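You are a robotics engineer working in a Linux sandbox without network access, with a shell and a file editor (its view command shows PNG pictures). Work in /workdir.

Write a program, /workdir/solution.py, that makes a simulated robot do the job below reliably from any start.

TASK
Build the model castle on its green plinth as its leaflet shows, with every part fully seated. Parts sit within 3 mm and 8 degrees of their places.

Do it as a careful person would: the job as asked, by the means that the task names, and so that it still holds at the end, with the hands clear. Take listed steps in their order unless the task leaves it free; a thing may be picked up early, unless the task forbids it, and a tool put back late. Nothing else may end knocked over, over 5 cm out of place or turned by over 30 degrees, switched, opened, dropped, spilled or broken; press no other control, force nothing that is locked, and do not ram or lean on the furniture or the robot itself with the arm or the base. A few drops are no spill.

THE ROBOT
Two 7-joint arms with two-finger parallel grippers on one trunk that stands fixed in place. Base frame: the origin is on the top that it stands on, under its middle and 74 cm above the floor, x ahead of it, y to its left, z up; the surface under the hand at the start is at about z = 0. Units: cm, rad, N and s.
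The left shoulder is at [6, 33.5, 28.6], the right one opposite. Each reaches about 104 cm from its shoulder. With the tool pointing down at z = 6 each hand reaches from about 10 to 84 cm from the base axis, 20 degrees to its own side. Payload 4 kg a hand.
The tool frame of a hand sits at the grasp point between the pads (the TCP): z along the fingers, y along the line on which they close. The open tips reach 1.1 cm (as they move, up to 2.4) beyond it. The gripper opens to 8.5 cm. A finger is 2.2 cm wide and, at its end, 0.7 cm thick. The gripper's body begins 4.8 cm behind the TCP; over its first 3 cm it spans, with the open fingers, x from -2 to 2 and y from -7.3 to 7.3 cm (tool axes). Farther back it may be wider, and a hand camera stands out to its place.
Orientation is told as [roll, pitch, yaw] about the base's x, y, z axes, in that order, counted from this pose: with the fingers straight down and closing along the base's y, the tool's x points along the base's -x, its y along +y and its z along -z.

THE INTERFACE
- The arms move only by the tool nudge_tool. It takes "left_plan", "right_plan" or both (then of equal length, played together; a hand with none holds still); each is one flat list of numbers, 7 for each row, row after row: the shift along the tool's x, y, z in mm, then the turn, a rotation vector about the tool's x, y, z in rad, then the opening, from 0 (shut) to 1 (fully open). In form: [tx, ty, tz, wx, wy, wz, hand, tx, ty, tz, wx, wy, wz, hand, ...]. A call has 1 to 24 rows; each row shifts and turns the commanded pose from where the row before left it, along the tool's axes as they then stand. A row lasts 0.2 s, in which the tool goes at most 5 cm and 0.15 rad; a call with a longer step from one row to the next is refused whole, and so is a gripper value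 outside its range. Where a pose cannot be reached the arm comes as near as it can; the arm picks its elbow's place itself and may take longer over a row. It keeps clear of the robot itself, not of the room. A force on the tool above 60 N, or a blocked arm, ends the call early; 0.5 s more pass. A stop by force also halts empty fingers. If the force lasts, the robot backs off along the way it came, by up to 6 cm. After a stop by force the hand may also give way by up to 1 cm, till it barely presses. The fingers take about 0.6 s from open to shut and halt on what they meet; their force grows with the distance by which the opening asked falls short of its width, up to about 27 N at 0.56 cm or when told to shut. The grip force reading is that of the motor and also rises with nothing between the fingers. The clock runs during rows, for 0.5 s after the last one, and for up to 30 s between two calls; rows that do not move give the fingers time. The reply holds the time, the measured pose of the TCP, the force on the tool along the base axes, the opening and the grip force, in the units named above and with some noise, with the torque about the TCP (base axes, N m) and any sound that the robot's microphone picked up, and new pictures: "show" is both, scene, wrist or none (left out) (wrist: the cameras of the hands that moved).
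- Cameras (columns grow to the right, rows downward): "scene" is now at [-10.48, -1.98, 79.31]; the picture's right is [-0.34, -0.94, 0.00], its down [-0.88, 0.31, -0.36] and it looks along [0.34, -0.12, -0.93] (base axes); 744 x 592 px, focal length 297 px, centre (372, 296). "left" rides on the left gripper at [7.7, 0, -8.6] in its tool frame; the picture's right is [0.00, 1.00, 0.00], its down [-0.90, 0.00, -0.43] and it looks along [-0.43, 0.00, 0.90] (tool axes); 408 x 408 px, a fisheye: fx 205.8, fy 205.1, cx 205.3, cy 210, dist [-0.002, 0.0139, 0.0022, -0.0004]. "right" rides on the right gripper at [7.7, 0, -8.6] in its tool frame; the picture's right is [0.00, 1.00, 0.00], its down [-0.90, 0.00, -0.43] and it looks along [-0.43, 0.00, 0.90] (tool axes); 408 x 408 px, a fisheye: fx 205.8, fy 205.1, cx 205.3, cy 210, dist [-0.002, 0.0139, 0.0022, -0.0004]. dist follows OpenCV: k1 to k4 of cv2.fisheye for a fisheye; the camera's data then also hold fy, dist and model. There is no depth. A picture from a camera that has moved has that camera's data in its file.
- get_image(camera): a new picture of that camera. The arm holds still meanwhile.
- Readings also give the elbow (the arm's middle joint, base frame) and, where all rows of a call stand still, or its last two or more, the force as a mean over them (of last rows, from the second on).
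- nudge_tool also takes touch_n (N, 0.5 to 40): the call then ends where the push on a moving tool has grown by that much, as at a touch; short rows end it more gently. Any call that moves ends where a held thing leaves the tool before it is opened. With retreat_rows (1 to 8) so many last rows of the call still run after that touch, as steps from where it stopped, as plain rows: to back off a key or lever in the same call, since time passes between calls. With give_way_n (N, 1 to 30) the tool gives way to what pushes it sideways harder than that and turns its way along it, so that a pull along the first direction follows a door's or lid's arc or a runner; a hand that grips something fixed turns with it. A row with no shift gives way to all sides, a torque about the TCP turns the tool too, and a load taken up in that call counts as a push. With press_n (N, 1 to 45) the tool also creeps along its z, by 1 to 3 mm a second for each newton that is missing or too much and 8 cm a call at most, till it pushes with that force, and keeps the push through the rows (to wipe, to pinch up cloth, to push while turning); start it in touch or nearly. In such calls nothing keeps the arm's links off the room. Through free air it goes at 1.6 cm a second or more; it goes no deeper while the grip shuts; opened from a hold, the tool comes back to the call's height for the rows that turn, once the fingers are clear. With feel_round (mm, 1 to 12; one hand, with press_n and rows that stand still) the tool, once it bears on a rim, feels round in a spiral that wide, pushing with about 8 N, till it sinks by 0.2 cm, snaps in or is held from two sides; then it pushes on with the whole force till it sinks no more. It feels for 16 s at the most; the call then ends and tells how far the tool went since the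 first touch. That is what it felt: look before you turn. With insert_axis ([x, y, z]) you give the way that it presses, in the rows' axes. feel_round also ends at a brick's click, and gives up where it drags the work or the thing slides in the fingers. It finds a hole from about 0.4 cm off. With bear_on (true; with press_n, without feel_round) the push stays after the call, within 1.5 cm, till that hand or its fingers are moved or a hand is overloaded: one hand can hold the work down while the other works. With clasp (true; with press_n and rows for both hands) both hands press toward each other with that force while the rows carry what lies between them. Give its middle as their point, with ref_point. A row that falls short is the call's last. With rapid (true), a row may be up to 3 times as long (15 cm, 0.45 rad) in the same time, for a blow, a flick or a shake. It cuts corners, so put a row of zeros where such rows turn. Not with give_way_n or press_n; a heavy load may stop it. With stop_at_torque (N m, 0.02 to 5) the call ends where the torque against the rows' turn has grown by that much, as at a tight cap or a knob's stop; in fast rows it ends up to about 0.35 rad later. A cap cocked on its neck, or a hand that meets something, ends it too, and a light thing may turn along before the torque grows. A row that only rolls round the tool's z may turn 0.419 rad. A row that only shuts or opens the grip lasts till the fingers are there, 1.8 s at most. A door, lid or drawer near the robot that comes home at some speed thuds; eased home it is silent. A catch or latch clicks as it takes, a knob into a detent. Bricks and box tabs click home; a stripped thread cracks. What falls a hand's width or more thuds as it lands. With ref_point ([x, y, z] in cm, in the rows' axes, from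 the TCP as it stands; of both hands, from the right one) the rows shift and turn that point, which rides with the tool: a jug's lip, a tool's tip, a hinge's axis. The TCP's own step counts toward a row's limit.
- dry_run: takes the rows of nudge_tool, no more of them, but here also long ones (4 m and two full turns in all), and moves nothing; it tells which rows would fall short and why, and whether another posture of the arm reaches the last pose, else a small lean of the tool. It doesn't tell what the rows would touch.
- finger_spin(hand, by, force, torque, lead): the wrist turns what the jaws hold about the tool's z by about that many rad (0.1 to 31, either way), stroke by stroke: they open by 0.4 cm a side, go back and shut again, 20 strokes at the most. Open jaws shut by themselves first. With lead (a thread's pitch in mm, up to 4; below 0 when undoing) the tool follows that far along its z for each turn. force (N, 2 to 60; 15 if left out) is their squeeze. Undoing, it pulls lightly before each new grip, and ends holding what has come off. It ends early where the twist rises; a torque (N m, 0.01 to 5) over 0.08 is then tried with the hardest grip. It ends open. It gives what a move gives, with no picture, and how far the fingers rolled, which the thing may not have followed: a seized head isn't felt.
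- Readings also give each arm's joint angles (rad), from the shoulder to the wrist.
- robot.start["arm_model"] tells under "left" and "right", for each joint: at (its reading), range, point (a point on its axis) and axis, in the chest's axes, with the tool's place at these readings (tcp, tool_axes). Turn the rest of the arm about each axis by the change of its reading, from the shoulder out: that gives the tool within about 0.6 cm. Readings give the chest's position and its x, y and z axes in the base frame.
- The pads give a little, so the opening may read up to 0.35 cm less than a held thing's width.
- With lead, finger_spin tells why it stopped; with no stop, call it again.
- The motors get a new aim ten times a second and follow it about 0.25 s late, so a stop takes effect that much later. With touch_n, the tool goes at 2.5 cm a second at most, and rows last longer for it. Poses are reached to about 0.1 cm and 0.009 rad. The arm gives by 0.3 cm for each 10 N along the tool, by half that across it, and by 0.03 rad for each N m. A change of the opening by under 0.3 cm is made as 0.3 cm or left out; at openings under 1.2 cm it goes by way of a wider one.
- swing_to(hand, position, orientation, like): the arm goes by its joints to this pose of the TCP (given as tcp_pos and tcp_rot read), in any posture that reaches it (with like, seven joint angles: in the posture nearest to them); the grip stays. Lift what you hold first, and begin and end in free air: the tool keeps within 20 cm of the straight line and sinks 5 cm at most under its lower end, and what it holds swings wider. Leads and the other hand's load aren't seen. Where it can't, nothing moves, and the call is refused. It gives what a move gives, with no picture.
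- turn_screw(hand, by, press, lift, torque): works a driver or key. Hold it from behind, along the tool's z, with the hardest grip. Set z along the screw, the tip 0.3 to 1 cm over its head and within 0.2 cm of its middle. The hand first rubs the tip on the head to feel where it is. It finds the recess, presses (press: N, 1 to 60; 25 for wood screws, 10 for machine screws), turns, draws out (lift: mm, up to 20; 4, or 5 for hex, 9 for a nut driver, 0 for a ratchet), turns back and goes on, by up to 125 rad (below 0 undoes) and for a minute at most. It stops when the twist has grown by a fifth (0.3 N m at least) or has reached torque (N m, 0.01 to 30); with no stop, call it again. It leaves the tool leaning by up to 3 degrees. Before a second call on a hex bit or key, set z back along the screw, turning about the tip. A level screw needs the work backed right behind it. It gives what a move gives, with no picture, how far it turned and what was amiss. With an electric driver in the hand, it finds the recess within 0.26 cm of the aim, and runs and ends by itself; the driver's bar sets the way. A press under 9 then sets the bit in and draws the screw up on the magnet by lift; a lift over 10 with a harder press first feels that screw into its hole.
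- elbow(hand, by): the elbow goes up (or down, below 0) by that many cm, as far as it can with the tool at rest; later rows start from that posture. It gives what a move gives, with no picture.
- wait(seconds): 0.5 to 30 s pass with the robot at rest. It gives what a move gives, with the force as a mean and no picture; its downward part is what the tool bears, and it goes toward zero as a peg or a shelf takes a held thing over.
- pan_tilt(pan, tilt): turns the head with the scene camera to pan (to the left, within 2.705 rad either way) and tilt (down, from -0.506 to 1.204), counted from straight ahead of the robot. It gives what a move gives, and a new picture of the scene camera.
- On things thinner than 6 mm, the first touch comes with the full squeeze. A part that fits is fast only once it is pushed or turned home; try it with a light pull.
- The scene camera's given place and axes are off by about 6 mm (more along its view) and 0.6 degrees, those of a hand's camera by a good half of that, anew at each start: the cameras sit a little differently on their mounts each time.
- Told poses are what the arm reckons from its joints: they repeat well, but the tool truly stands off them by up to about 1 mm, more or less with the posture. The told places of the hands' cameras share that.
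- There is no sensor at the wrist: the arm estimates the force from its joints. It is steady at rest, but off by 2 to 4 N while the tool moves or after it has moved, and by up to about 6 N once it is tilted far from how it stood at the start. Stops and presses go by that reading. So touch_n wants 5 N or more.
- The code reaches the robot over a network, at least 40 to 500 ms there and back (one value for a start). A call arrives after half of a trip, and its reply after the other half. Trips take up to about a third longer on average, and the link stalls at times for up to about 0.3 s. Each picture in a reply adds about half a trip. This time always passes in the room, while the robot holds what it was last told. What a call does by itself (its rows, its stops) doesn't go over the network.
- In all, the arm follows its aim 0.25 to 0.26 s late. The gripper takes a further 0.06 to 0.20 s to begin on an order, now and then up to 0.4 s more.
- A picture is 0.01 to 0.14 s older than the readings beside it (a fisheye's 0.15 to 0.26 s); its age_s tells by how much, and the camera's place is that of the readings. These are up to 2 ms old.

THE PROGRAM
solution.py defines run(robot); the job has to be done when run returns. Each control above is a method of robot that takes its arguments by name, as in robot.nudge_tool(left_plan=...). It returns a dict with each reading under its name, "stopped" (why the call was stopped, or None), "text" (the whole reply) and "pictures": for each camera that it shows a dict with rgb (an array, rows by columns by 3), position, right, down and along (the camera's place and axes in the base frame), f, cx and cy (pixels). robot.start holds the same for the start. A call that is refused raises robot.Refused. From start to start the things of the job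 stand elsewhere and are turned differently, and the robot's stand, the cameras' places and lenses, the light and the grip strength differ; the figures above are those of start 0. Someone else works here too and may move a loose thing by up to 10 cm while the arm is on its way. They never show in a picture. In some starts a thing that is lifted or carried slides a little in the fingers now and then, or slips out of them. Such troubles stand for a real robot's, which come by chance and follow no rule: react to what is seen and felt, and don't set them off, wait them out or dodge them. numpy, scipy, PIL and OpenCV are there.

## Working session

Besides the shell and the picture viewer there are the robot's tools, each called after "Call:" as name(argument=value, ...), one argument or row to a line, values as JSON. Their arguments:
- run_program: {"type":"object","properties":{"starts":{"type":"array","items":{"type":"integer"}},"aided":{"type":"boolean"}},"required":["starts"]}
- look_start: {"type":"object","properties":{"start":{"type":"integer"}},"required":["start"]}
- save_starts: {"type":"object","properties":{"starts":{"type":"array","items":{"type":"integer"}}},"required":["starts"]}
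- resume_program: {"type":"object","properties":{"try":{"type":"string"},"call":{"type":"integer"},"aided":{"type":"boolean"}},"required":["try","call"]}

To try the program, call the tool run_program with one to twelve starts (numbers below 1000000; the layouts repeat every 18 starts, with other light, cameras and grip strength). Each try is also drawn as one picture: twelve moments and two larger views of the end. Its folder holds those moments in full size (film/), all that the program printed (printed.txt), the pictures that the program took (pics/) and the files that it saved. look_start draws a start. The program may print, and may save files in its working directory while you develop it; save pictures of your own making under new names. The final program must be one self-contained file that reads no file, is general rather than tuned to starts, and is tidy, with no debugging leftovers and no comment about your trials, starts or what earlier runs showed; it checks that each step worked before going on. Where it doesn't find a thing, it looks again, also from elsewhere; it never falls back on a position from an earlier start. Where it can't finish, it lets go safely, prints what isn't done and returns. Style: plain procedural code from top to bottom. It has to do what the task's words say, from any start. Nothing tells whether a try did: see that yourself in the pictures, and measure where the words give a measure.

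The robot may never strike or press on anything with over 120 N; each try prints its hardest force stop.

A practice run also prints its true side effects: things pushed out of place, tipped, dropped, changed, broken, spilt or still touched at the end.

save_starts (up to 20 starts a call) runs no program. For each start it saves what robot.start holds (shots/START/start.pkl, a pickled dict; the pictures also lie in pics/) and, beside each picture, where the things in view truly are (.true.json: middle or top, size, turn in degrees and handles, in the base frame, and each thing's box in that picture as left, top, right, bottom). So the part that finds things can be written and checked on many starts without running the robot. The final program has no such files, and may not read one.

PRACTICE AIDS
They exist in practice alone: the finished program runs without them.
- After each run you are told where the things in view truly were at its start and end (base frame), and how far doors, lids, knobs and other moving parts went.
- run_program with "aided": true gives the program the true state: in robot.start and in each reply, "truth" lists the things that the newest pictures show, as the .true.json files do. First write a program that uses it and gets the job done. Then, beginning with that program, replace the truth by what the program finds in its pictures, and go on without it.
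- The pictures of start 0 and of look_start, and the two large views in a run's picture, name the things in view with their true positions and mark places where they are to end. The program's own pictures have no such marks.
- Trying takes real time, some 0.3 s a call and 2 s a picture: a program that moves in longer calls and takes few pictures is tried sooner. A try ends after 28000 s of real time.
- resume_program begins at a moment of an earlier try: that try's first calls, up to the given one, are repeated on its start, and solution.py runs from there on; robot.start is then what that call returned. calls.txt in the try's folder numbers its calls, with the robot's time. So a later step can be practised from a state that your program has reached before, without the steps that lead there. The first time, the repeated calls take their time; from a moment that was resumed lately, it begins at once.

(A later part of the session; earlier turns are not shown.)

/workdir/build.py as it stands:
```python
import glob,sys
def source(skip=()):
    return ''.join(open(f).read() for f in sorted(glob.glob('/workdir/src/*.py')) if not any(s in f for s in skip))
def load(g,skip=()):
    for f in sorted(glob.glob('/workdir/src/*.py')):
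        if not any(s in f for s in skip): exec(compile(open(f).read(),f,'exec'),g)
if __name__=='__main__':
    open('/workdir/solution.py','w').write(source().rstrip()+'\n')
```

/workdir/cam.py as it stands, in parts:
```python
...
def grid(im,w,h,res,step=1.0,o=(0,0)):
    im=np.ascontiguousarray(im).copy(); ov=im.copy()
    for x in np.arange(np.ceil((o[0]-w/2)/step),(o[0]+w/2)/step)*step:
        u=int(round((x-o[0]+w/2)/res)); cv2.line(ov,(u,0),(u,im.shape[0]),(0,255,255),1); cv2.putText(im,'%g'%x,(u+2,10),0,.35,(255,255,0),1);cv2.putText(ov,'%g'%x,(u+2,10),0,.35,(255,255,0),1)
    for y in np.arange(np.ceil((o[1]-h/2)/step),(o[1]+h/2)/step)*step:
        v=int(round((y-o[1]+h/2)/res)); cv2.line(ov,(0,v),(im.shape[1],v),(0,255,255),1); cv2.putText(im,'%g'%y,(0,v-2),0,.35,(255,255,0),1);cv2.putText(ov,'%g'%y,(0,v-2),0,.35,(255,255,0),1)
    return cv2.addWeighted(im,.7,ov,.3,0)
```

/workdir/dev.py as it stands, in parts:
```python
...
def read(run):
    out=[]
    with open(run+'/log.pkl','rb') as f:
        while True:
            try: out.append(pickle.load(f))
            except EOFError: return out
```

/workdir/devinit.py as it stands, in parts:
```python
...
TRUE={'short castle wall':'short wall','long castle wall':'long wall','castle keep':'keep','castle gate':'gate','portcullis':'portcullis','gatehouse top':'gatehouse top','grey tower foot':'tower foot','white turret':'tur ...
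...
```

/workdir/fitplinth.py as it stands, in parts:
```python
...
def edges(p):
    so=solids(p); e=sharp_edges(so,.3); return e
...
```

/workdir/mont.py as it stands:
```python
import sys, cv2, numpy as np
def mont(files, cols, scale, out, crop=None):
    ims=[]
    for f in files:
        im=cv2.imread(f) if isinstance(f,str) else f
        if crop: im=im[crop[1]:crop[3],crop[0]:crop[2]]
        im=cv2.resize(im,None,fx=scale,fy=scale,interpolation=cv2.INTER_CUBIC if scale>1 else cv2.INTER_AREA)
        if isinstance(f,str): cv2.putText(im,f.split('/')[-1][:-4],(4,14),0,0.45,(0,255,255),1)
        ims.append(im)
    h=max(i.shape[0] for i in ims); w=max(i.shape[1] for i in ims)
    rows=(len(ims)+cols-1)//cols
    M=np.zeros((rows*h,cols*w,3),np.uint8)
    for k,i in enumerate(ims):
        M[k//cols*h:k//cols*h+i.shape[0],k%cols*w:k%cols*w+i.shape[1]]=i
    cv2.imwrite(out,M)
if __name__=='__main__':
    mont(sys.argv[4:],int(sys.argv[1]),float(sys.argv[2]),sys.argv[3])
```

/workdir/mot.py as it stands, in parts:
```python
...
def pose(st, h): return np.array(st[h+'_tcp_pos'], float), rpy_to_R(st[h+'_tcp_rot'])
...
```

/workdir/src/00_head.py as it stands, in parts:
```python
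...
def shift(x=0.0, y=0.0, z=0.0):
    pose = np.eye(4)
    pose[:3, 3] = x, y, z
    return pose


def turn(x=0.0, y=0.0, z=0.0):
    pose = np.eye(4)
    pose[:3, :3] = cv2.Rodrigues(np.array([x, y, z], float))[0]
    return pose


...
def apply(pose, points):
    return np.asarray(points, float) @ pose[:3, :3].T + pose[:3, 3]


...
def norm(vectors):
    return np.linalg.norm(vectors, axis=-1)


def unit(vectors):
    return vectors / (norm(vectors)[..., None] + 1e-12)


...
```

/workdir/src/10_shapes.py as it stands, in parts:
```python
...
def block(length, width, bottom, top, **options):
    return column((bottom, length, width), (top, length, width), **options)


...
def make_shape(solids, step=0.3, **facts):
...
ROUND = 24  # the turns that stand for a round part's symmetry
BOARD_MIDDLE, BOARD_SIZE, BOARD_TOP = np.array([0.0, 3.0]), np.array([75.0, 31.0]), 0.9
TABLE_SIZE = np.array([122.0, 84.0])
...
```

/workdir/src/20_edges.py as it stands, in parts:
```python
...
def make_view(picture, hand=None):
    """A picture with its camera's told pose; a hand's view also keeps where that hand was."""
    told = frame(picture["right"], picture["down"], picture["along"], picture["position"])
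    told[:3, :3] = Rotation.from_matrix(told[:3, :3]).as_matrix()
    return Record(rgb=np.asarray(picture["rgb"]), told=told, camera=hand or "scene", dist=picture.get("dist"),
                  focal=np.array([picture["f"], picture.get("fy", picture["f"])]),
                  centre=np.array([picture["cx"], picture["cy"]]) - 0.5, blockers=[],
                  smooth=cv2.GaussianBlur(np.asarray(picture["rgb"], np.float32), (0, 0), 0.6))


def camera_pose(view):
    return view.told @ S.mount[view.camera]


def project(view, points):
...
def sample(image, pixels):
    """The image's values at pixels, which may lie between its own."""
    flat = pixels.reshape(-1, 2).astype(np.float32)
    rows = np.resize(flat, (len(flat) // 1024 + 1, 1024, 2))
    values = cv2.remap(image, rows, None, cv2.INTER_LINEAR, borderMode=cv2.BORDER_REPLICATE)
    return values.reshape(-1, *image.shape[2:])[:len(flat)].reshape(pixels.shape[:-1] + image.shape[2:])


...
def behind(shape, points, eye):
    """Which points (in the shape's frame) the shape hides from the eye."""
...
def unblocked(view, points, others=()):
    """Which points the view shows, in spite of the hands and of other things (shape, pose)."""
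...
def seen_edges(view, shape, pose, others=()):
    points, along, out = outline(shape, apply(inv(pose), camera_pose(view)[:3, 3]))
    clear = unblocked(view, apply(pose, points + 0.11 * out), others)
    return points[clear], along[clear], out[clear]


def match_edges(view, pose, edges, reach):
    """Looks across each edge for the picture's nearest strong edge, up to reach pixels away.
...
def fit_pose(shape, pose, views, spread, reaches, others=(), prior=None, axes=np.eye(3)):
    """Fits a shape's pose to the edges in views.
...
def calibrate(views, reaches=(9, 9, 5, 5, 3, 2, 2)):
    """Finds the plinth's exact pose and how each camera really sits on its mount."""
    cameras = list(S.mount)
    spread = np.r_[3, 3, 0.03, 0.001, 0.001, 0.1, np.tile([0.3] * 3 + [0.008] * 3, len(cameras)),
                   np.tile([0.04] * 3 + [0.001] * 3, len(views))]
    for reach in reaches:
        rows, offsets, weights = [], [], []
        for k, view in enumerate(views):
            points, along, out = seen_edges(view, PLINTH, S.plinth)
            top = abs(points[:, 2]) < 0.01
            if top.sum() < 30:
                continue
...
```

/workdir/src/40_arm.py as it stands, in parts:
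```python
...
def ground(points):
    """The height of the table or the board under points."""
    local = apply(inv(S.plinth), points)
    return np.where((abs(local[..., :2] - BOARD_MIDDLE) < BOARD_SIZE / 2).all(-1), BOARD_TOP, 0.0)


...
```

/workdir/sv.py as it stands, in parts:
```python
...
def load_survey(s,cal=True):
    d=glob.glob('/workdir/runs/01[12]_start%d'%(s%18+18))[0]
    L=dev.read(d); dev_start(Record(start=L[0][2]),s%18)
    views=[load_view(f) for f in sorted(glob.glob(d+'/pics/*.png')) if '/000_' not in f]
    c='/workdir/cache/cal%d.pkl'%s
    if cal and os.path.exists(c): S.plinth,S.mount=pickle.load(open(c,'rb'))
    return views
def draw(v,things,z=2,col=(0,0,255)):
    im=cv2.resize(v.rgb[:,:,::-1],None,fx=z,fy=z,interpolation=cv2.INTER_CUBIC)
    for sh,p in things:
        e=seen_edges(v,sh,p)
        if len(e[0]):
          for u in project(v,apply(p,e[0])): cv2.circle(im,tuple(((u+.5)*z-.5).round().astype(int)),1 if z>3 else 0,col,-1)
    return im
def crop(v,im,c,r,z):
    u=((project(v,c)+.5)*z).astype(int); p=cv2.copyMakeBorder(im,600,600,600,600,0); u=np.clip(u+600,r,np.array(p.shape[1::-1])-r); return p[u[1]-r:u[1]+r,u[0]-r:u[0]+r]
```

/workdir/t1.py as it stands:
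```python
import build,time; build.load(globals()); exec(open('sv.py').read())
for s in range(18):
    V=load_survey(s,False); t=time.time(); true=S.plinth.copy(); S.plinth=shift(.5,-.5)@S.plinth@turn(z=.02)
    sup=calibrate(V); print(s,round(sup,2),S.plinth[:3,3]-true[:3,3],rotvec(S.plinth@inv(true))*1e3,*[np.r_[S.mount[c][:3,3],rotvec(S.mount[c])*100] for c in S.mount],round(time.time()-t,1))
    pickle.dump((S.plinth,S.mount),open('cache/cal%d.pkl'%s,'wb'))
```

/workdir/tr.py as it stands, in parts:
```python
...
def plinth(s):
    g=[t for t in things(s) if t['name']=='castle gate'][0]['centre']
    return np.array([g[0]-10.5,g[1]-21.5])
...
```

```bash
cd /workdir; sed -i 's/np.array(\[picture\["cx"\], picture\["cy"\]\]) - 0.5/np.array([picture["cx"], picture["cy"]])/; s/np.tile(\[0.3\] \* 3 + \[0.008\] \* 3, len(cameras))/np.tile([0.3, 0.3, 0.5, 0.008, 0.008, 0.008], len(cameras))/' src/20_edges.py; python3 t1.py >/dev/null; cat > t2.py <<'E'
import build,time; build.load(globals()); exec(open('sv.py').read())
from mont import mont
from cam import grid
ims=[]
for s in (0,6,11,13):
    V=load_survey(s); res=.14
    u,v=np.meshgrid(np.arange(-63,63,res)+res/2,np.arange(45,-35,-res)-res/2)
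    P=apply(S.plinth,np.dstack([u,v,0*u+.9-2.2])); st=[]
    for w in V:
        if w.camera=='scene': continue
        c=sample(w.rgb,project(w,P)).astype(np.float32); ok=unblocked(w,P[::4,::4].reshape(-1,3)).reshape(P[::4,::4].shape[:2])
        ok=cv2.resize(ok.astype(np.uint8),P.shape[1::-1],interpolation=0)>0
        e=camera_pose(w)[:3,3]; wt=ok*(e[2]/norm(P-e))**20
        st.append((c*wt[...,None],wt))
    im=(sum(a for a,b in st)/(sum(b for a,b in st)[...,None]+1e-20)).astype(np.uint8)
    ims.append(grid(im[:,:,::-1],126,80,res,10,o=(0,-5)))
mont(ims,2,1,'v/a.png')
# board fit
for s in (0,6,11,13):
    V=load_survey(s); out=[]
    B=make_shape([block(75,31,-.3,0)],step=1.); pose=S.plinth@shift(0,3,-1.3)
    for side,ax,sg in (('R',0,1),('L',0,-1),('far',1,1),('near',1,-1)):
        ds=[]
        for w in V:
            if w.camera=='scene': continue
            p,a,o=seen_edges(w,B,pose); m=(p[:,2]>-.01)&(p[:,ax]*sg>[37.4,15.4][ax])
            e=apply(inv(pose),camera_pose(w)[:3,3])
            if m.sum()<3 or e[ax]*sg>[37.4,15.4][ax]: continue
            pts,g,d,wt=match_edges(w,pose,(p[m],a[m]),6); gg=g@pose[:3,ax]*sg
            ds+=list((d/gg)[wt>.7])
        out.append(np.median(ds))
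    print(np.array(out))
E
python3 t2.py
```

```text
[ 0.52  0.46 -0.01  0.03]
[0.53 0.51 0.   0.02]
[ 0.49  0.49 -0.07  0.01]
[ 0.53  0.51 -0.02  0.  ]
```

View /workdir/v/a.png

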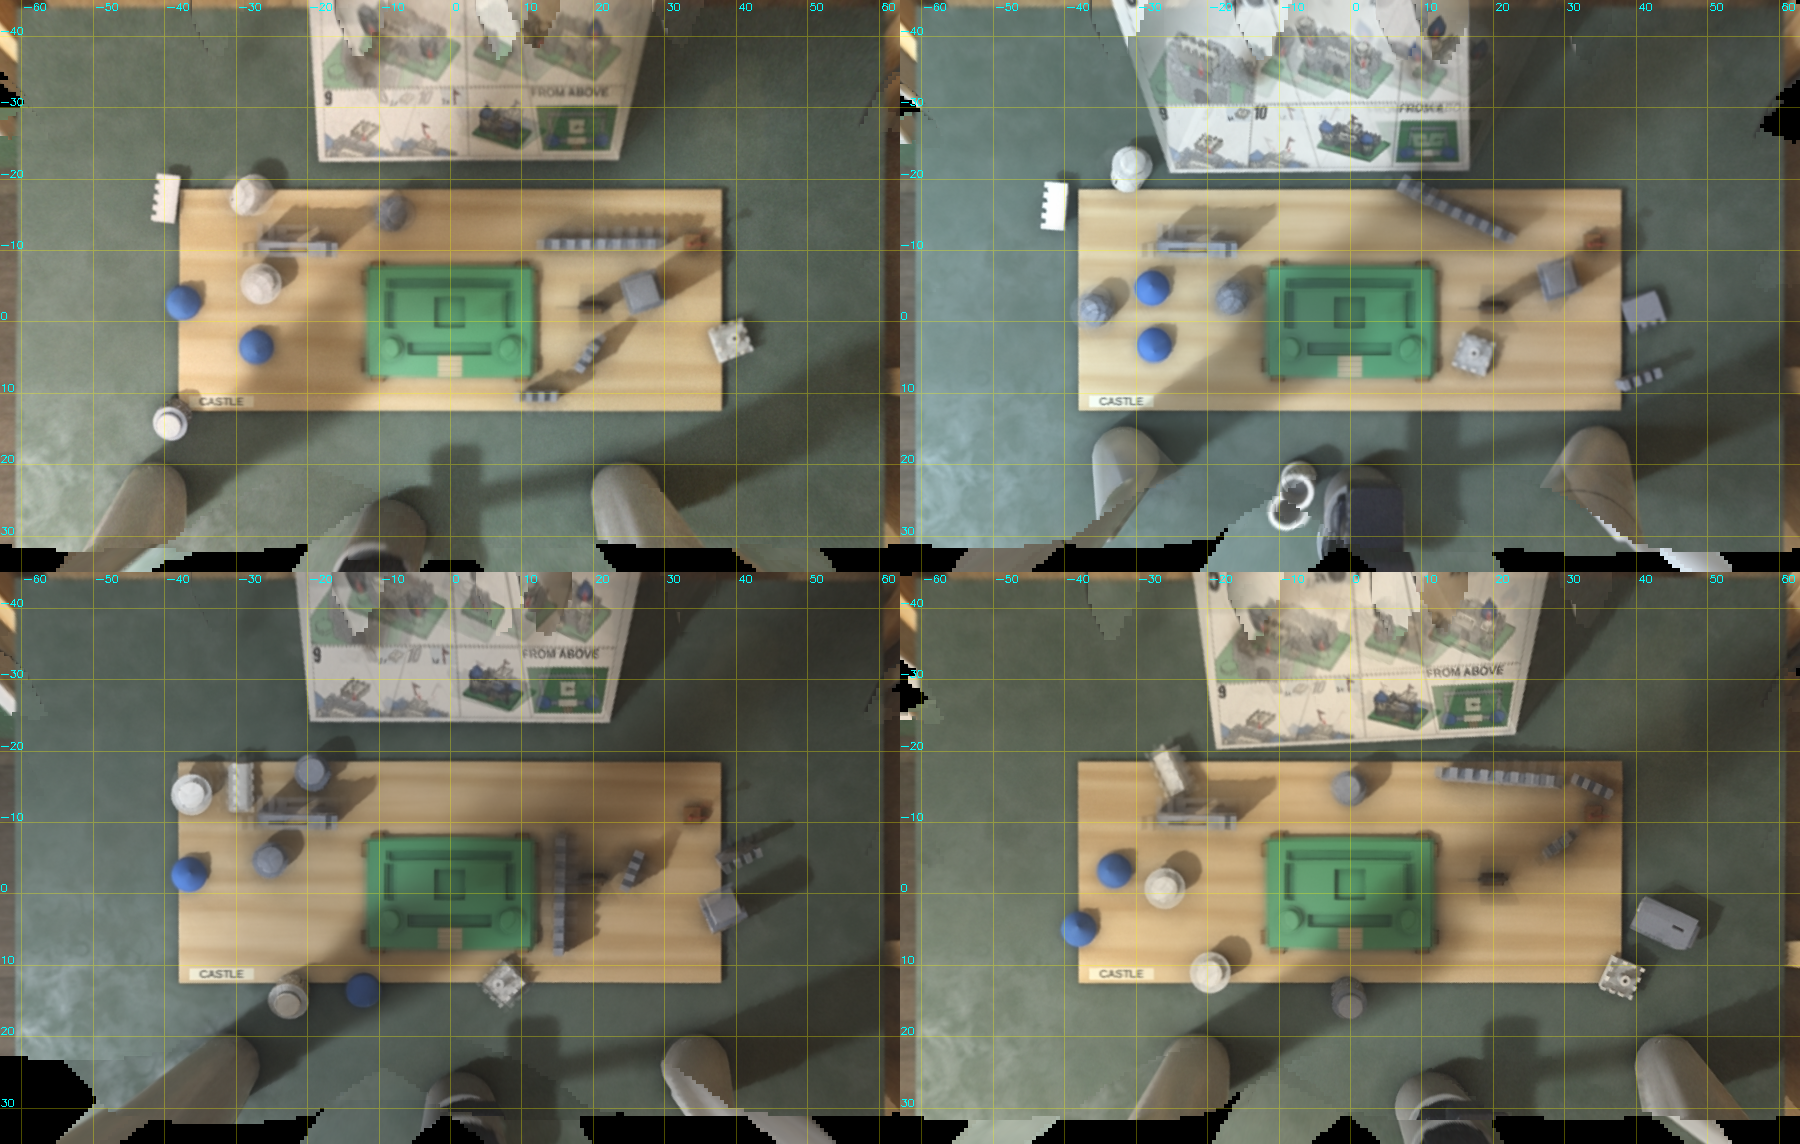

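```bash
cd /workdir; sed -i 's/np.array(\[75.0, 31.0\])/np.array([76.0, 31.0])/' src/10_shapes.py; cat > refpose.py <<'E'
import build,time; build.load(globals()); exec(open('sv.py').read())
from mont import mont
def near_views(V,p,n=6):
    c=apply(p.pose,p.shape.middle); ok=[v for v in V if v.camera!='scene' and unblocked(v,c[None]+UP*2)[0] and unblocked(v,c[None]-UP*2)[0]]
    return sorted(ok,key=lambda v:norm(camera_pose(v)[:3,3]-c))[:n]
REF={}; ims=[]
for s in range(18):
    V=load_survey(s); T=[t for t in _things(s) if t['name'] in TRUE]; REF[s]=[]
    for p,t in zip(S.parts,T):
        c=np.array(t['centre']); vs=near_views(V,p); tilt=np.radians(t['tilt']); H=[]
        if t['tilt']<3: H=[turn(z=np.radians(t['yaw']))]
        elif t['tilt']>177: H=[turn(x=np.pi)]
        elif t['tilt']<60: H=[turn(z=a)@turn(x=tilt)@turn(z=-a+np.radians(t['yaw'])) for a in np.arange(8)*np.pi/4]
        else: H=[turn(z=np.radians(t['yaw'])+a)@turn(x=tl)@turn(z=b) for a in np.arange(4)*np.pi/2 for b in (0,np.pi/2) for tl in {tilt,np.pi-tilt}]
        R=[]
        for h in H:
            p0=shift(*c)@h@shift(*-p.shape.middle)
            f=fit_pose(p.shape,p0,vs,[.1]*3+[.15]*3,(4,3,2,2)); R.append(f)
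        f=max(R,key=lambda f:f.support); REF[s].append((p.name,f.pose))
        d=apply(f.pose,p.shape.middle)-c; tl=np.degrees(np.arccos(np.clip(f.pose[2,2],-1,1)))
        if f.support<.55 or norm(d)>.16 or abs(tl-t['tilt'])>2.5: print(s,p.name,len(vs),round(f.support,2),d,round(tl),t['tilt'])
        if s in(3,13): v=vs[0]; ims.append(crop(v,draw(v,[(p.shape,f.pose)],4),c,120,4))
pickle.dump(REF,open('cache/ref.pkl','wb')); mont(ims,8,1,'v/a.png')
E
time python3 refpose.py
```

```text
0 long wall 6 0.44 [ 0.02  0.03 -0.01] 0 0
0 short wall 6 0.44 [0.   0.04 0.05] 1 0
0 short wall 6 0.43 [-0.02  0.02  0.04] 1 0
0 gate 6 0.44 [-0.01 -0.   -0.02] 0 0
0 portcullis 6 0.39 [ 0.03 -0.05  0.01] 0 0
0 gatehouse top 6 0.36 [-0.13 -0.08  0.08] 89 90
0 tower foot 3 0.49 [-0.01  0.03  0.06] 12 14
0 turret 6 0.41 [-0.01  0.02  0.06] 2 0
0 roof 6 0.44 [-0.03 -0.03  0.  ] 2 0
0 tower foot 6 0.47 [-0.04 -0.    0.16] 1 0
0 turret 6 0.34 [-0.01 -0.01  0.06] 1 0
0 roof 6 0.52 [-0.03  0.06 -0.06] 2 0
0 keep 6 0.42 [ 0.01  0.02 -0.  ] 0 0
0 battlement 6 0.32 [-0.05 -0.05 -0.09] 12 13
0 flag 6 0.24 [ 0.06 -0.07 -0.17] 2 2
1 long wall 6 0.49 [-0.05 -0.02  0.03] 1 0
1 short wall 6 0.51 [-0.06 -0.01  0.03] 1 0
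1 short wall 6 0.46 [-0.05 -0.01  0.04] 1 0
1 gate 6 0.46 [-0.03 -0.09 -0.01] 1 0
1 portcullis 6 0.42 [ 0.01 -0.09 -0.06] 1 0
1 gatehouse top 6 0.34 [-0.05 -0.02 -0.05] 2 0
1 tower foot 6 0.54 [-0.03 -0.04  0.1 ] 17 19
1 turret 5 0.51 [-0.1  -0.06  0.1 ] 11 12
1 tower foot 6 0.51 [-0.07 -0.06  0.04] 1 0
1 turret 6 0.38 [-0.08 -0.11  0.05] 178 180
1 roof 6 0.44 [-0.1  -0.1  -0.09] 18 19
1 keep 4 0.48 [-0.04 -0.03  0.11] 1 0
1 battlement 6 0.34 [-0.05 -0.03 -0.02] 2 0
1 flag 6 0.26 [ 0.04 -0.02 -0.08] 1 2
2 long wall 6 0.45 [-0.02 -0.02  0.02] 1 0
2 short wall 5 0.45 [-0.09  0.01  0.11] 15 15
2 short wall 6 0.41 [-0.06 -0.01  0.06] 1 0
2 gate 6 0.37 [-0.07 -0.04  0.03] 0 0
2 portcullis 6 0.34 [-0.01 -0.06 -0.06] 0 0
2 gatehouse top 6 0.29 [-0.03  0.02  0.12] 9 12
2 tower foot 6 0.45 [-0.07  0.09  0.12] 16 19
2 turret 6 0.39 [-0.07  0.02  0.12] 3 0
2 roof 5 0.38 [-0.05  0.06 -0.06] 6 0
2 tower foot 6 0.37 [-0.01 -0.01  0.01] 3 0
2 turret 6 0.42 [-0.04 -0.03  0.07] 1 0
2 roof 5 0.41 [-0.04 -0.06  0.03] 14 17
2 keep 4 0.48 [-0.08  0.03  0.15] 89 90
2 battlement 6 0.36 [-0.07 -0.01  0.04] 20 20
2 flag 6 0.27 [-0.03 -0.05 -0.16] 3 2
3 long wall 6 0.36 [-0.02 -0.03 -0.01] 91 90
3 short wall 6 0.44 [-0.05 -0.07  0.02] 1 0
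3 short wall 6 0.4 [-0.   -0.02 -0.04] 87 90
3 gate 6 0.38 [-0.02 -0.03 -0.01] 0 0
3 portcullis 6 0.35 [ 0.08 -0.09 -0.1 ] 1 0
3 gatehouse top 6 0.31 [ 0.01 -0.07  0.11] 87 90
3 tower foot 6 0.36 [-0.09 -0.09  0.19] 17 20
3 turret 5 0.33 [-0.13  0.    0.01] 11 14
3 roof 4 0.39 [0.03 0.01 0.08] 3 0
3 tower foot 6 0.44 [-0.04 -0.    0.16] 2 0
3 turret 6 0.48 [-0.05  0.01  0.11] 2 0
3 roof 6 0.45 [-0.01 -0.   -0.  ] 2 0
3 keep 6 0.21 [-0.03  0.06  0.15] 91 90
3 battlement 5 0.33 [-0.01  0.1   0.18] 15 16
3 flag 6 0.26 [-0.   -0.05 -0.09] 4 2
4 long wall 6 0.49 [ 0.03 -0.    0.04] 1 0
4 short wall 6 0.46 [-0.02  0.04 -0.03] 13 13
4 short wall 6 0.38 [ 0.03 -0.04  0.01] 0 0
4 gate 6 0.45 [ 0.01 -0.02 -0.02] 1 0
4 portcullis 6 0.4 [ 0.04 -0.02 -0.04] 0 0
4 gatehouse top 6 0.4 [-0.01  0.01  0.03] 1 0
4 tower foot 6 0.5 [0.01 0.   0.14] 0 0
4 turret 6 0.44 [-0.02  0.03  0.02] 1 0
4 roof 6 0.49 [ 0.01 -0.   -0.07] 3 0
4 tower foot 6 0.53 [-0.01 -0.    0.05] 1 0
4 turret 6 0.4 [ 0.05 -0.01  0.02] 1 0
4 roof 6 0.48 [ 0.04 -0.02 -0.04] 2 0
4 keep 5 0.39 [ 0.01 -0.03  0.07] 0 0
4 battlement 5 0.33 [0.02 0.02 0.07] 1 0
4 flag 6 0.28 [-0.06 -0.06 -0.  ] 3 2
5 long wall 6 0.43 [-0.04  0.05  0.05] 0 0
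5 short wall 6 0.46 [-0.07 -0.    0.13] 1 0
5 short wall 4 0.3 [-0.12  0.05  0.01] 1 0
5 gate 6 0.39 [-0.07 -0.03 -0.07] 0 0
5 portcullis 6 0.42 [-0.02 -0.06 -0.09] 1 0
5 gatehouse top 6 0.3 [-0.12 -0.01 -0.1 ] 2 0
5 tower foot 4 0.43 [-0.08 -0.07  0.07] 11 12
5 turret 6 0.42 [-0.12  0.05  0.13] 3 0
5 roof 4 0.44 [-0.09 -0.05  0.05] 10 15
5 tower foot 6 0.48 [-0.1  -0.08  0.21] 2 0
5 turret 6 0.35 [-0.05 -0.02 -0.01] 2 0
5 roof 6 0.49 [-0.06  0.   -0.04] 2 0
5 keep 4 0.4 [-0.05  0.05  0.12] 1 0
5 battlement 5 0.32 [-0.08  0.08  0.1 ] 13 14
5 flag 6 0.23 [-0.09  0.04 -0.07] 3 2
6 long wall 6 0.46 [-0.01 -0.02  0.03] 0 0
6 short wall 6 0.32 [-0.15 -0.03 -0.03] 88 90
6 short wall 6 0.32 [-0.15  0.02  0.  ] 13 14
6 gate 6 0.47 [ 0.03 -0.01 -0.02] 0 0
6 portcullis 6 0.43 [-0.03 -0.1  -0.11] 1 0
6 gatehouse top 6 0.38 [ 0.05  0.08 -0.05] 85 90
6 tower foot 6 0.48 [ 0.03  0.03 -0.04] 0 0
6 turret 5 0.45 [0.01 0.03 0.09] 178 180
6 roof 6 0.53 [ 0.04  0.05 -0.02] 2 0
6 tower foot 6 0.54 [-0.02  0.03  0.03] 1 0
6 turret 6 0.32 [ 0.02 -0.01  0.08] 12 13
6 keep 6 0.39 [-0.11 -0.02  0.1 ] 0 0
6 battlement 6 0.4 [-0.08  0.01 -0.02] 2 0
6 flag 6 0.23 [-0.    0.03 -0.17] 3 2
7 long wall 6 0.49 [ 0.01 -0.05  0.04] 0 0
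7 short wall 6 0.48 [-0.01 -0.    0.06] 0 0
7 short wall 6 0.44 [-0.01  0.    0.02] 88 90
7 gate 6 0.43 [ 0.08 -0.07 -0.03] 0 0
7 portcullis 6 0.44 [ 0.01 -0.09 -0.04] 1 0
7 gatehouse top 4 0.38 [ 0.05 -0.04 -0.08] 13 14
7 tower foot 6 0.5 [-0.02  0.01  0.13] 11 13
7 turret 5 0.53 [-0.01  0.03  0.08] 178 180
7 roof 6 0.41 [ 0.08 -0.08 -0.08] 1 0
7 tower foot 6 0.51 [ 0.05 -0.12  0.08] 0 0
7 turret 6 0.41 [ 0.1   0.   -0.02] 1 0
7 roof 6 0.41 [ 0.05 -0.08 -0.09] 16 19
7 keep 6 0.41 [-0.03  0.01  0.14] 89 90
7 battlement 5 0.38 [-0.03 -0.05  0.09] 11 12
7 flag 6 0.3 [-0.09  0.03 -0.06] 3 2
8 long wall 6 0.49 [ 0.01 -0.01  0.05] 0 0
8 short wall 6 0.46 [-0.01 -0.02  0.07] 0 0
8 short wall 6 0.38 [-0.03 -0.    0.05] 0 0
8 gate 6 0.44 [ 0.01  0.01 -0.02] 1 0
8 portcullis 6 0.37 [ 0.02 -0.06 -0.07] 1 0
8 gatehouse top 6 0.35 [-0.03  0.01 -0.  ] 0 0
8 tower foot 6 0.52 [-0.02 -0.01  0.05] 1 0
8 turret 6 0.46 [-0.03  0.03 -0.  ] 1 0
8 roof 5 0.5 [-0.02 -0.   -0.01] 3 0
8 tower foot 6 0.48 [-0.   -0.05  0.06] 1 0
8 turret 6 0.42 [ 0.06 -0.04  0.05] 179 180
8 roof 6 0.47 [-0.03 -0.02 -0.03] 12 15
8 keep 5 0.44 [-0.05 -0.03  0.12] 1 0
8 battlement 6 0.44 [-0.05 -0.05  0.02] 14 15
8 flag 6 0.24 [-0.07 -0.05 -0.06] 4 2
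9 long wall 6 0.55 [0.06 0.   0.06] 0 0
9 short wall 6 0.51 [0.02 0.01 0.04] 0 0
9 short wall 6 0.41 [ 0.03 -0.03 -0.01] 88 90
9 gate 6 0.45 [ 0.02 -0.03  0.03] 0 0
9 portcullis 6 0.42 [ 0.05 -0.07 -0.09] 0 0
9 gatehouse top 6 0.34 [0.01 0.02 0.04] 4 0
9 tower foot 6 0.47 [0.01 0.   0.01] 1 0
9 turret 6 0.39 [0.02 0.01 0.1 ] 2 0
9 roof 6 0.44 [ 0.   -0.05  0.05] 1 0
9 tower foot 6 0.46 [ 0.02 -0.04  0.14] 2 0
9 turret 6 0.53 [ 0.13 -0.01  0.19] 2 0
9 roof 4 0.52 [ 0.03 -0.02 -0.  ] 16 19
9 keep 5 0.44 [-0.   -0.01  0.06] 0 0
9 battlement 6 0.36 [ 0.03 -0.03  0.04] 12 13
9 flag 6 0.29 [-0.05 -0.08 -0.08] 4 2
10 long wall 6 0.5 [ 0.07 -0.02  0.05] 0 0
10 short wall 6 0.42 [ 0.01 -0.03 -0.08] 1 0
10 short wall 6 0.47 [0.02 0.04 0.05] 1 0
10 gate 6 0.41 [ 0.05 -0.03 -0.03] 0 0
10 portcullis 6 0.39 [ 0.08 -0.04 -0.11] 1 0
10 gatehouse top 6 0.37 [ 0.01 -0.1   0.02] 90 90
10 tower foot 3 0.39 [-0.02  0.14  0.01] 13 14
10 turret 6 0.31 [ 0.09 -0.04  0.04] 17 18
10 roof 4 0.45 [ 0.03  0.1  -0.12] 3 0
10 tower foot 6 0.48 [ 0.08 -0.04  0.08] 1 0
10 turret 6 0.44 [0.01 0.15 0.03] 2 0
10 keep 6 0.39 [ 0.03 -0.02 -0.04] 89 90
10 battlement 6 0.36 [ 0.01 -0.   -0.05] 1 0
10 flag 6 0.29 [-0.03 -0.1  -0.12] 2 2
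11 long wall 6 0.54 [ 0.02 -0.01  0.05] 0 0
11 short wall 6 0.44 [-0.04 -0.01  0.08] 0 0
11 short wall 5 0.4 [-0.13  0.02  0.01] 14 14
11 gate 6 0.47 [ 0.   -0.03  0.03] 0 0
11 portcullis 6 0.37 [0.02 0.03 0.02] 0 0
11 gatehouse top 6 0.35 [ 0.03 -0.04 -0.01] 1 0
11 tower foot 6 0.48 [-0.   -0.    0.05] 1 0
11 turret 5 0.42 [0.02 0.03 0.03] 17 18
11 roof 3 0.54 [0.01 0.02 0.07] 15 16
11 tower foot 6 0.4 [ 0.03 -0.04  0.04] 1 0
11 turret 6 0.42 [-0.02  0.02  0.06] 1 0
11 roof 6 0.51 [-0.   -0.01  0.01] 2 0
11 keep 6 0.47 [-0.06  0.01  0.09] 1 0
11 battlement 6 0.42 [0.03 0.05 0.08] 2 0
11 flag 6 0.29 [-0.07  0.01 -0.13] 5 2
12 long wall 6 0.51 [0.07 0.04 0.05] 0 0
12 short wall 6 0.47 [0.01 0.01 0.05] 1 0
12 short wall 6 0.51 [0.06 0.01 0.05] 0 0
12 gate 6 0.39 [ 0.01  0.02 -0.03] 1 0
12 portcullis 6 0.41 [ 0.09 -0.03 -0.06] 1 0
12 gatehouse top 6 0.34 [-0.03 -0.05  0.03] 89 90
12 tower foot 6 0.41 [0.01 0.08 0.02] 2 0
12 turret 6 0.44 [-0.06  0.04  0.11] 2 0
12 roof 5 0.53 [ 0.01 -0.    0.1 ] 16 17
12 tower foot 6 0.41 [0.04 0.1  0.07] 1 0
12 turret 6 0.41 [-0.03  0.01  0.04] 0 0
12 roof 6 0.39 [ 0.02 -0.06  0.  ] 16 19
12 keep 6 0.44 [0.05 0.02 0.06] 0 0
12 battlement 6 0.37 [0.04 0.02 0.03] 0 0
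12 flag 6 0.3 [-0.04 -0.01 -0.05] 4 2
13 long wall 6 0.46 [ 0.03  0.04 -0.07] 0 0
13 short wall 5 0.4 [ 0.02 -0.05 -0.05] 1 0
13 short wall 6 0.42 [ 0.    0.01 -0.08] 0 0
13 gate 6 0.44 [-0.08  0.06  0.02] 1 0
13 portcullis 6 0.46 [ 0.04 -0.02 -0.07] 0 0
13 gatehouse top 6 0.32 [-0.08  0.07 -0.02] 1 0
13 tower foot 6 0.49 [0.04 0.04 0.12] 14 15
13 turret 6 0.47 [-0.04  0.06  0.1 ] 2 0
13 roof 6 0.47 [-0.1   0.04  0.02] 2 0
13 tower foot 6 0.52 [-0.06  0.06  0.08] 0 0
13 turret 6 0.48 [-0.09  0.07  0.07] 1 0
13 roof 6 0.48 [-0.09  0.1  -0.09] 1 0
13 keep 6 0.44 [-0.   -0.01 -0.07] 88 90
13 battlement 5 0.37 [-0.04 -0.04  0.02] 16 16
13 flag 6 0.29 [-0.08  0.03 -0.07] 3 2
14 long wall 6 0.48 [ 0.04 -0.03  0.08] 1 0
14 short wall 6 0.45 [ 0.01 -0.09  0.08] 1 0
14 short wall 6 0.38 [-0.12 -0.12 -0.01] 91 90
14 gate 6 0.39 [-0.   -0.04 -0.11] 0 0
14 portcullis 6 0.39 [ 0.01 -0.11 -0.02] 0 0
14 gatehouse top 6 0.31 [ 0.    0.04 -0.11] 3 0
14 turret 6 0.38 [-0.12  0.11  0.01] 4 0
14 roof 6 0.39 [-0.05  0.05 -0.13] 5 0
14 tower foot 6 0.5 [-0.06 -0.01  0.04] 1 0
14 turret 6 0.44 [-0.08  0.03 -0.11] 2 0
14 roof 6 0.4 [-0.05 -0.03 -0.05] 9 14
14 keep 6 0.38 [-0.01 -0.06 -0.02] 0 0
14 battlement 6 0.36 [-0.04 -0.09  0.01] 1 0
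14 flag 6 0.26 [-0.09  0.04 -0.05] 4 2
15 long wall 6 0.47 [-0.03 -0.03  0.01] 0 0
15 short wall 5 0.39 [-0.04 -0.08  0.05] 88 90
15 short wall 6 0.45 [ 0.01 -0.05  0.07] 1 0
15 gate 6 0.51 [-0.01 -0.06  0.01] 0 0
15 portcullis 6 0.37 [ 0.01 -0.07 -0.07] 0 0
15 gatehouse top 6 0.37 [ 0.02 -0.08 -0.05] 1 0
15 tower foot 5 0.43 [-0.03 -0.04  0.02] 1 0
15 turret 6 0.49 [-0.03 -0.03  0.05] 1 0
15 roof 4 0.59 [-0.01 -0.02 -0.05] 3 0
15 turret 6 0.53 [-0.02 -0.05  0.02] 1 0
15 roof 6 0.52 [-0.03 -0.04 -0.05] 1 0
15 keep 5 0.41 [-0.04 -0.01  0.1 ] 0 0
15 battlement 6 0.39 [-0.04 -0.03  0.02] 13 14
15 flag 6 0.25 [ 0.01 -0.06 -0.12] 3 2
16 long wall 6 0.53 [-0.02 -0.1   0.07] 1 0
16 short wall 3 0.46 [-0.04 -0.09  0.04] 89 90
16 short wall 6 0.43 [-0.01 -0.1   0.03] 0 0
16 gate 6 0.49 [ 0.02 -0.13  0.06] 0 0
16 portcullis 6 0.39 [ 0.05 -0.14 -0.13] 0 0
16 gatehouse top 4 0.41 [ 0.02 -0.08 -0.  ] 1 0
16 turret 6 0.48 [ 0.03 -0.1   0.09] 1 0
16 roof 6 0.44 [-0.01 -0.14  0.1 ] 13 14
16 tower foot 6 0.54 [ 0.01 -0.1   0.06] 1 0
16 turret 6 0.49 [ 0.02 -0.07  0.04] 1 0
16 roof 6 0.48 [ 0.03 -0.13  0.02] 2 0
16 keep 6 0.43 [-0.03 -0.07  0.08] 0 0
16 battlement 6 0.35 [-0.02 -0.08 -0.02] 1 0
16 flag 6 0.29 [-0.08 -0.13 -0.09] 4 2
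17 long wall 6 0.48 [-0.01  0.09  0.05] 0 0
17 short wall 6 0.4 [0.01 0.05 0.04] 1 0
17 short wall 6 0.42 [-0.01  0.06  0.04] 0 0
17 gate 6 0.48 [-0.05  0.06  0.07] 0 0
17 portcullis 6 0.41 [-0.01  0.05 -0.09] 0 0
17 gatehouse top 6 0.33 [-0.02  0.    0.11] 17 17
17 tower foot 6 0.52 [-0.04  0.06  0.1 ] 1 0
17 turret 6 0.48 [-0.04  0.06  0.09] 2 0
17 roof 3 0.53 [0.02 0.03 0.11] 16 17
17 tower foot 6 0.49 [-0.04  0.06  0.08] 1 0
17 turret 6 0.48 [-0.06  0.05  0.07] 1 0
17 roof 6 0.44 [-0.06 -0.01  0.04] 17 18
17 keep 5 0.49 [-0.01  0.07  0.06] 1 0
17 battlement 6 0.35 [-0.01  0.07  0.01] 1 0
17 flag 6 0.28 [ 0.03  0.04 -0.14] 2 2
real	0m31.182s
user	0m29.755s
sys	0m0.837s
```

View /workdir/v/a.png

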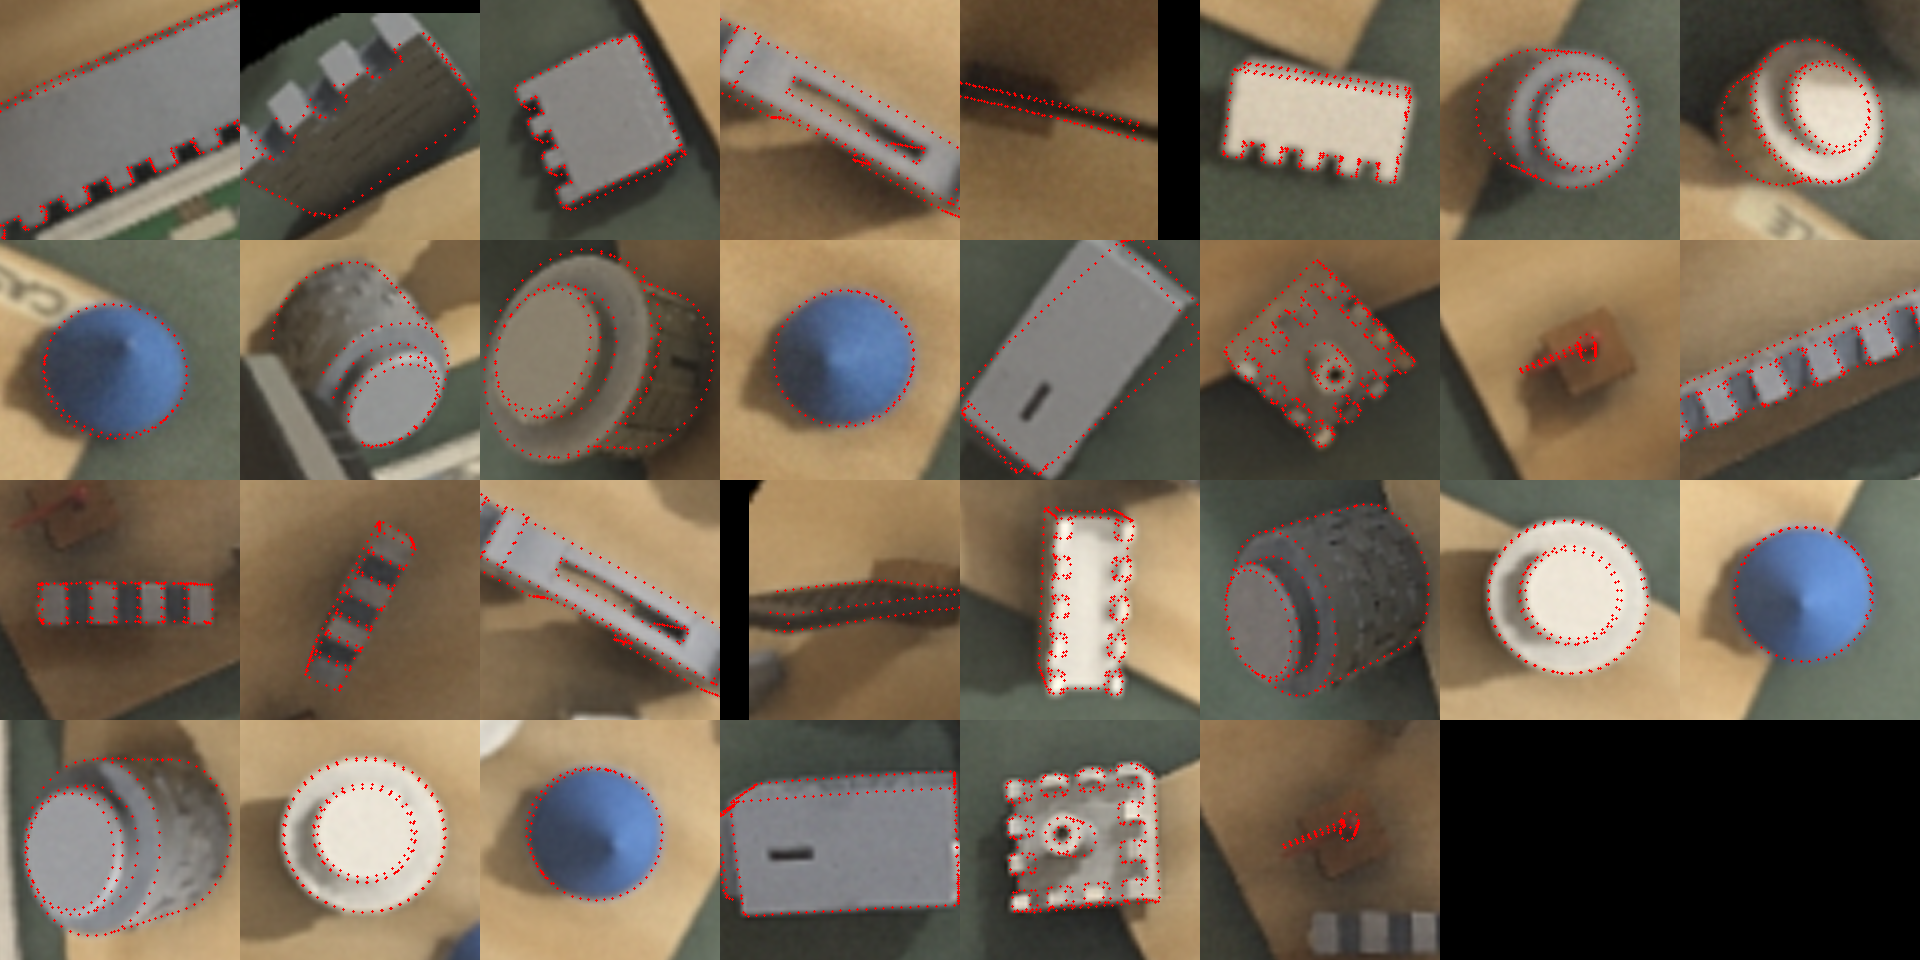

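```bash
cd /workdir
cat > t2.py <<'E'
import build,time; build.load(globals()); exec(open('sv.py').read())
from mont import mont
REF=pickle.load(open('cache/ref.pkl','rb')); D={}; rng=np.random.default_rng(0); W=[]
def chroma(c): l=np.log(c+6); return np.stack([l[...,0]-l[...,2],l[...,1]-(l[...,0]+l[...,2])/2,l.mean(-1)],-1)
for s in range(18):
    V=load_survey(s); th=[(SHAPES[n],p) for n,p in REF[s]]+[(PLINTH,S.plinth)]
    for v in V:
        if v.camera=='scene': continue
        e=camera_pose(v)[:3,3]; im=cv2.GaussianBlur(v.rgb.astype(np.float32),(0,0),1)
        g=apply(S.plinth,np.c_[rng.uniform(-52,52,1500),rng.uniform(-30,20,1500),np.zeros(1500)]); g[:,2]=ground(g)
        g=g[(g[:,0]>12)&(norm(g-e)<1.6*e[2])]; g=g[unblocked(v,g+UP*.1,th)]
        c=chroma(sample(im,project(v,g))); wood=g[:,2]>0
        if wood.sum()<20: continue
        ref=np.median(c[wood],0); W.append(ref); ref=ref*[1,1,1]
        D.setdefault('wood',[]).append(c[wood]-ref); D.setdefault('mat',[]).append(c[~wood]-ref)
        for sh,p in th[:-1]:
            P=apply(p,sh.skin[:-len(sh.edges[0])]); d=cKDTree(apply(p,sh.edges[0])).query(P)[0]
            P=P[d>(.25 if sh.colour not in('red',) else 0.05)]
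            P=P[norm(P-e)<1.6*e[2]]
            if not len(P): continue
            P=P[unblocked(v,P+unit(e-P)*.25,[(sh,p)])]
            if not len(P): continue
            top=~behind(sh,apply(inv(p),P+UP*.2),apply(inv(p),P.mean(0)+UP*300))
            c=chroma(sample(im,project(v,P)))-ref
            D.setdefault(sh.colour,[]).append(c[top if sh.colour in('grey','white') else slice(None)])
W=np.array(W); print(W.mean(0),W.std(0))
ims=[]
for k,c in D.items():
    c=np.vstack(c); print(k,len(c),*np.percentile(c,[5,50,95],axis=0).T)
col={'wood':(0,140,255),'mat':(0,200,0),'grey':(255,0,255),'white':(255,255,255),'blue':(255,100,0),'red':(0,0,255),'black':(120,120,120)}
for a,b,ra,rb in((0,1,(-1.8,.8),(-.6,.4)),(0,2,(-1.8,.8),(-2.2,1.3))):
    im=np.zeros((600,900,3),np.uint8)
    for k,c in D.items():
        c=np.vstack(c); c=c[rng.integers(len(c),size=5000)]
        x=np.clip((c[:,a]-ra[0])/(ra[1]-ra[0])*900,0,899).astype(int); y=np.clip(599-(c[:,b]-rb[0])/(rb[1]-rb[0])*600,0,599).astype(int); im[y,x]=col[k]
    ims.append(im)
mont(ims,2,1,'v/a.png')
E
python3 t2.py
```

```text
[0.44 0.06 4.97] [0.07 0.01 0.12]
wood 95543 [-0.13  0.    0.11] [-0.02  0.    0.02] [-0.54  0.    0.26]
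mat 38361 [-0.44 -0.39 -0.08] [-0.01  0.03  0.05] [-0.81 -0.38 -0.02]
grey 45354 [-0.53 -0.47 -0.32] [-0.08 -0.07 -0.05] [-0.56 -0.02  0.27]
white 26738 [-0.43 -0.37 -0.26] [-0.06 -0.05 -0.04] [-0.2   0.33  0.55]
red 2005 [-0.06  0.25  0.4 ] [-0.28 -0.16 -0.02] [-0.85 -0.53 -0.27]
black 9364 [-0.32 -0.23 -0.05] [-0.08 -0.06 -0.03] [-1.06 -0.85 -0.61]
blue 44175 [-1.13 -0.93 -0.41] [-0.13 -0.11 -0.07] [-0.79 -0.39  0.02]
```

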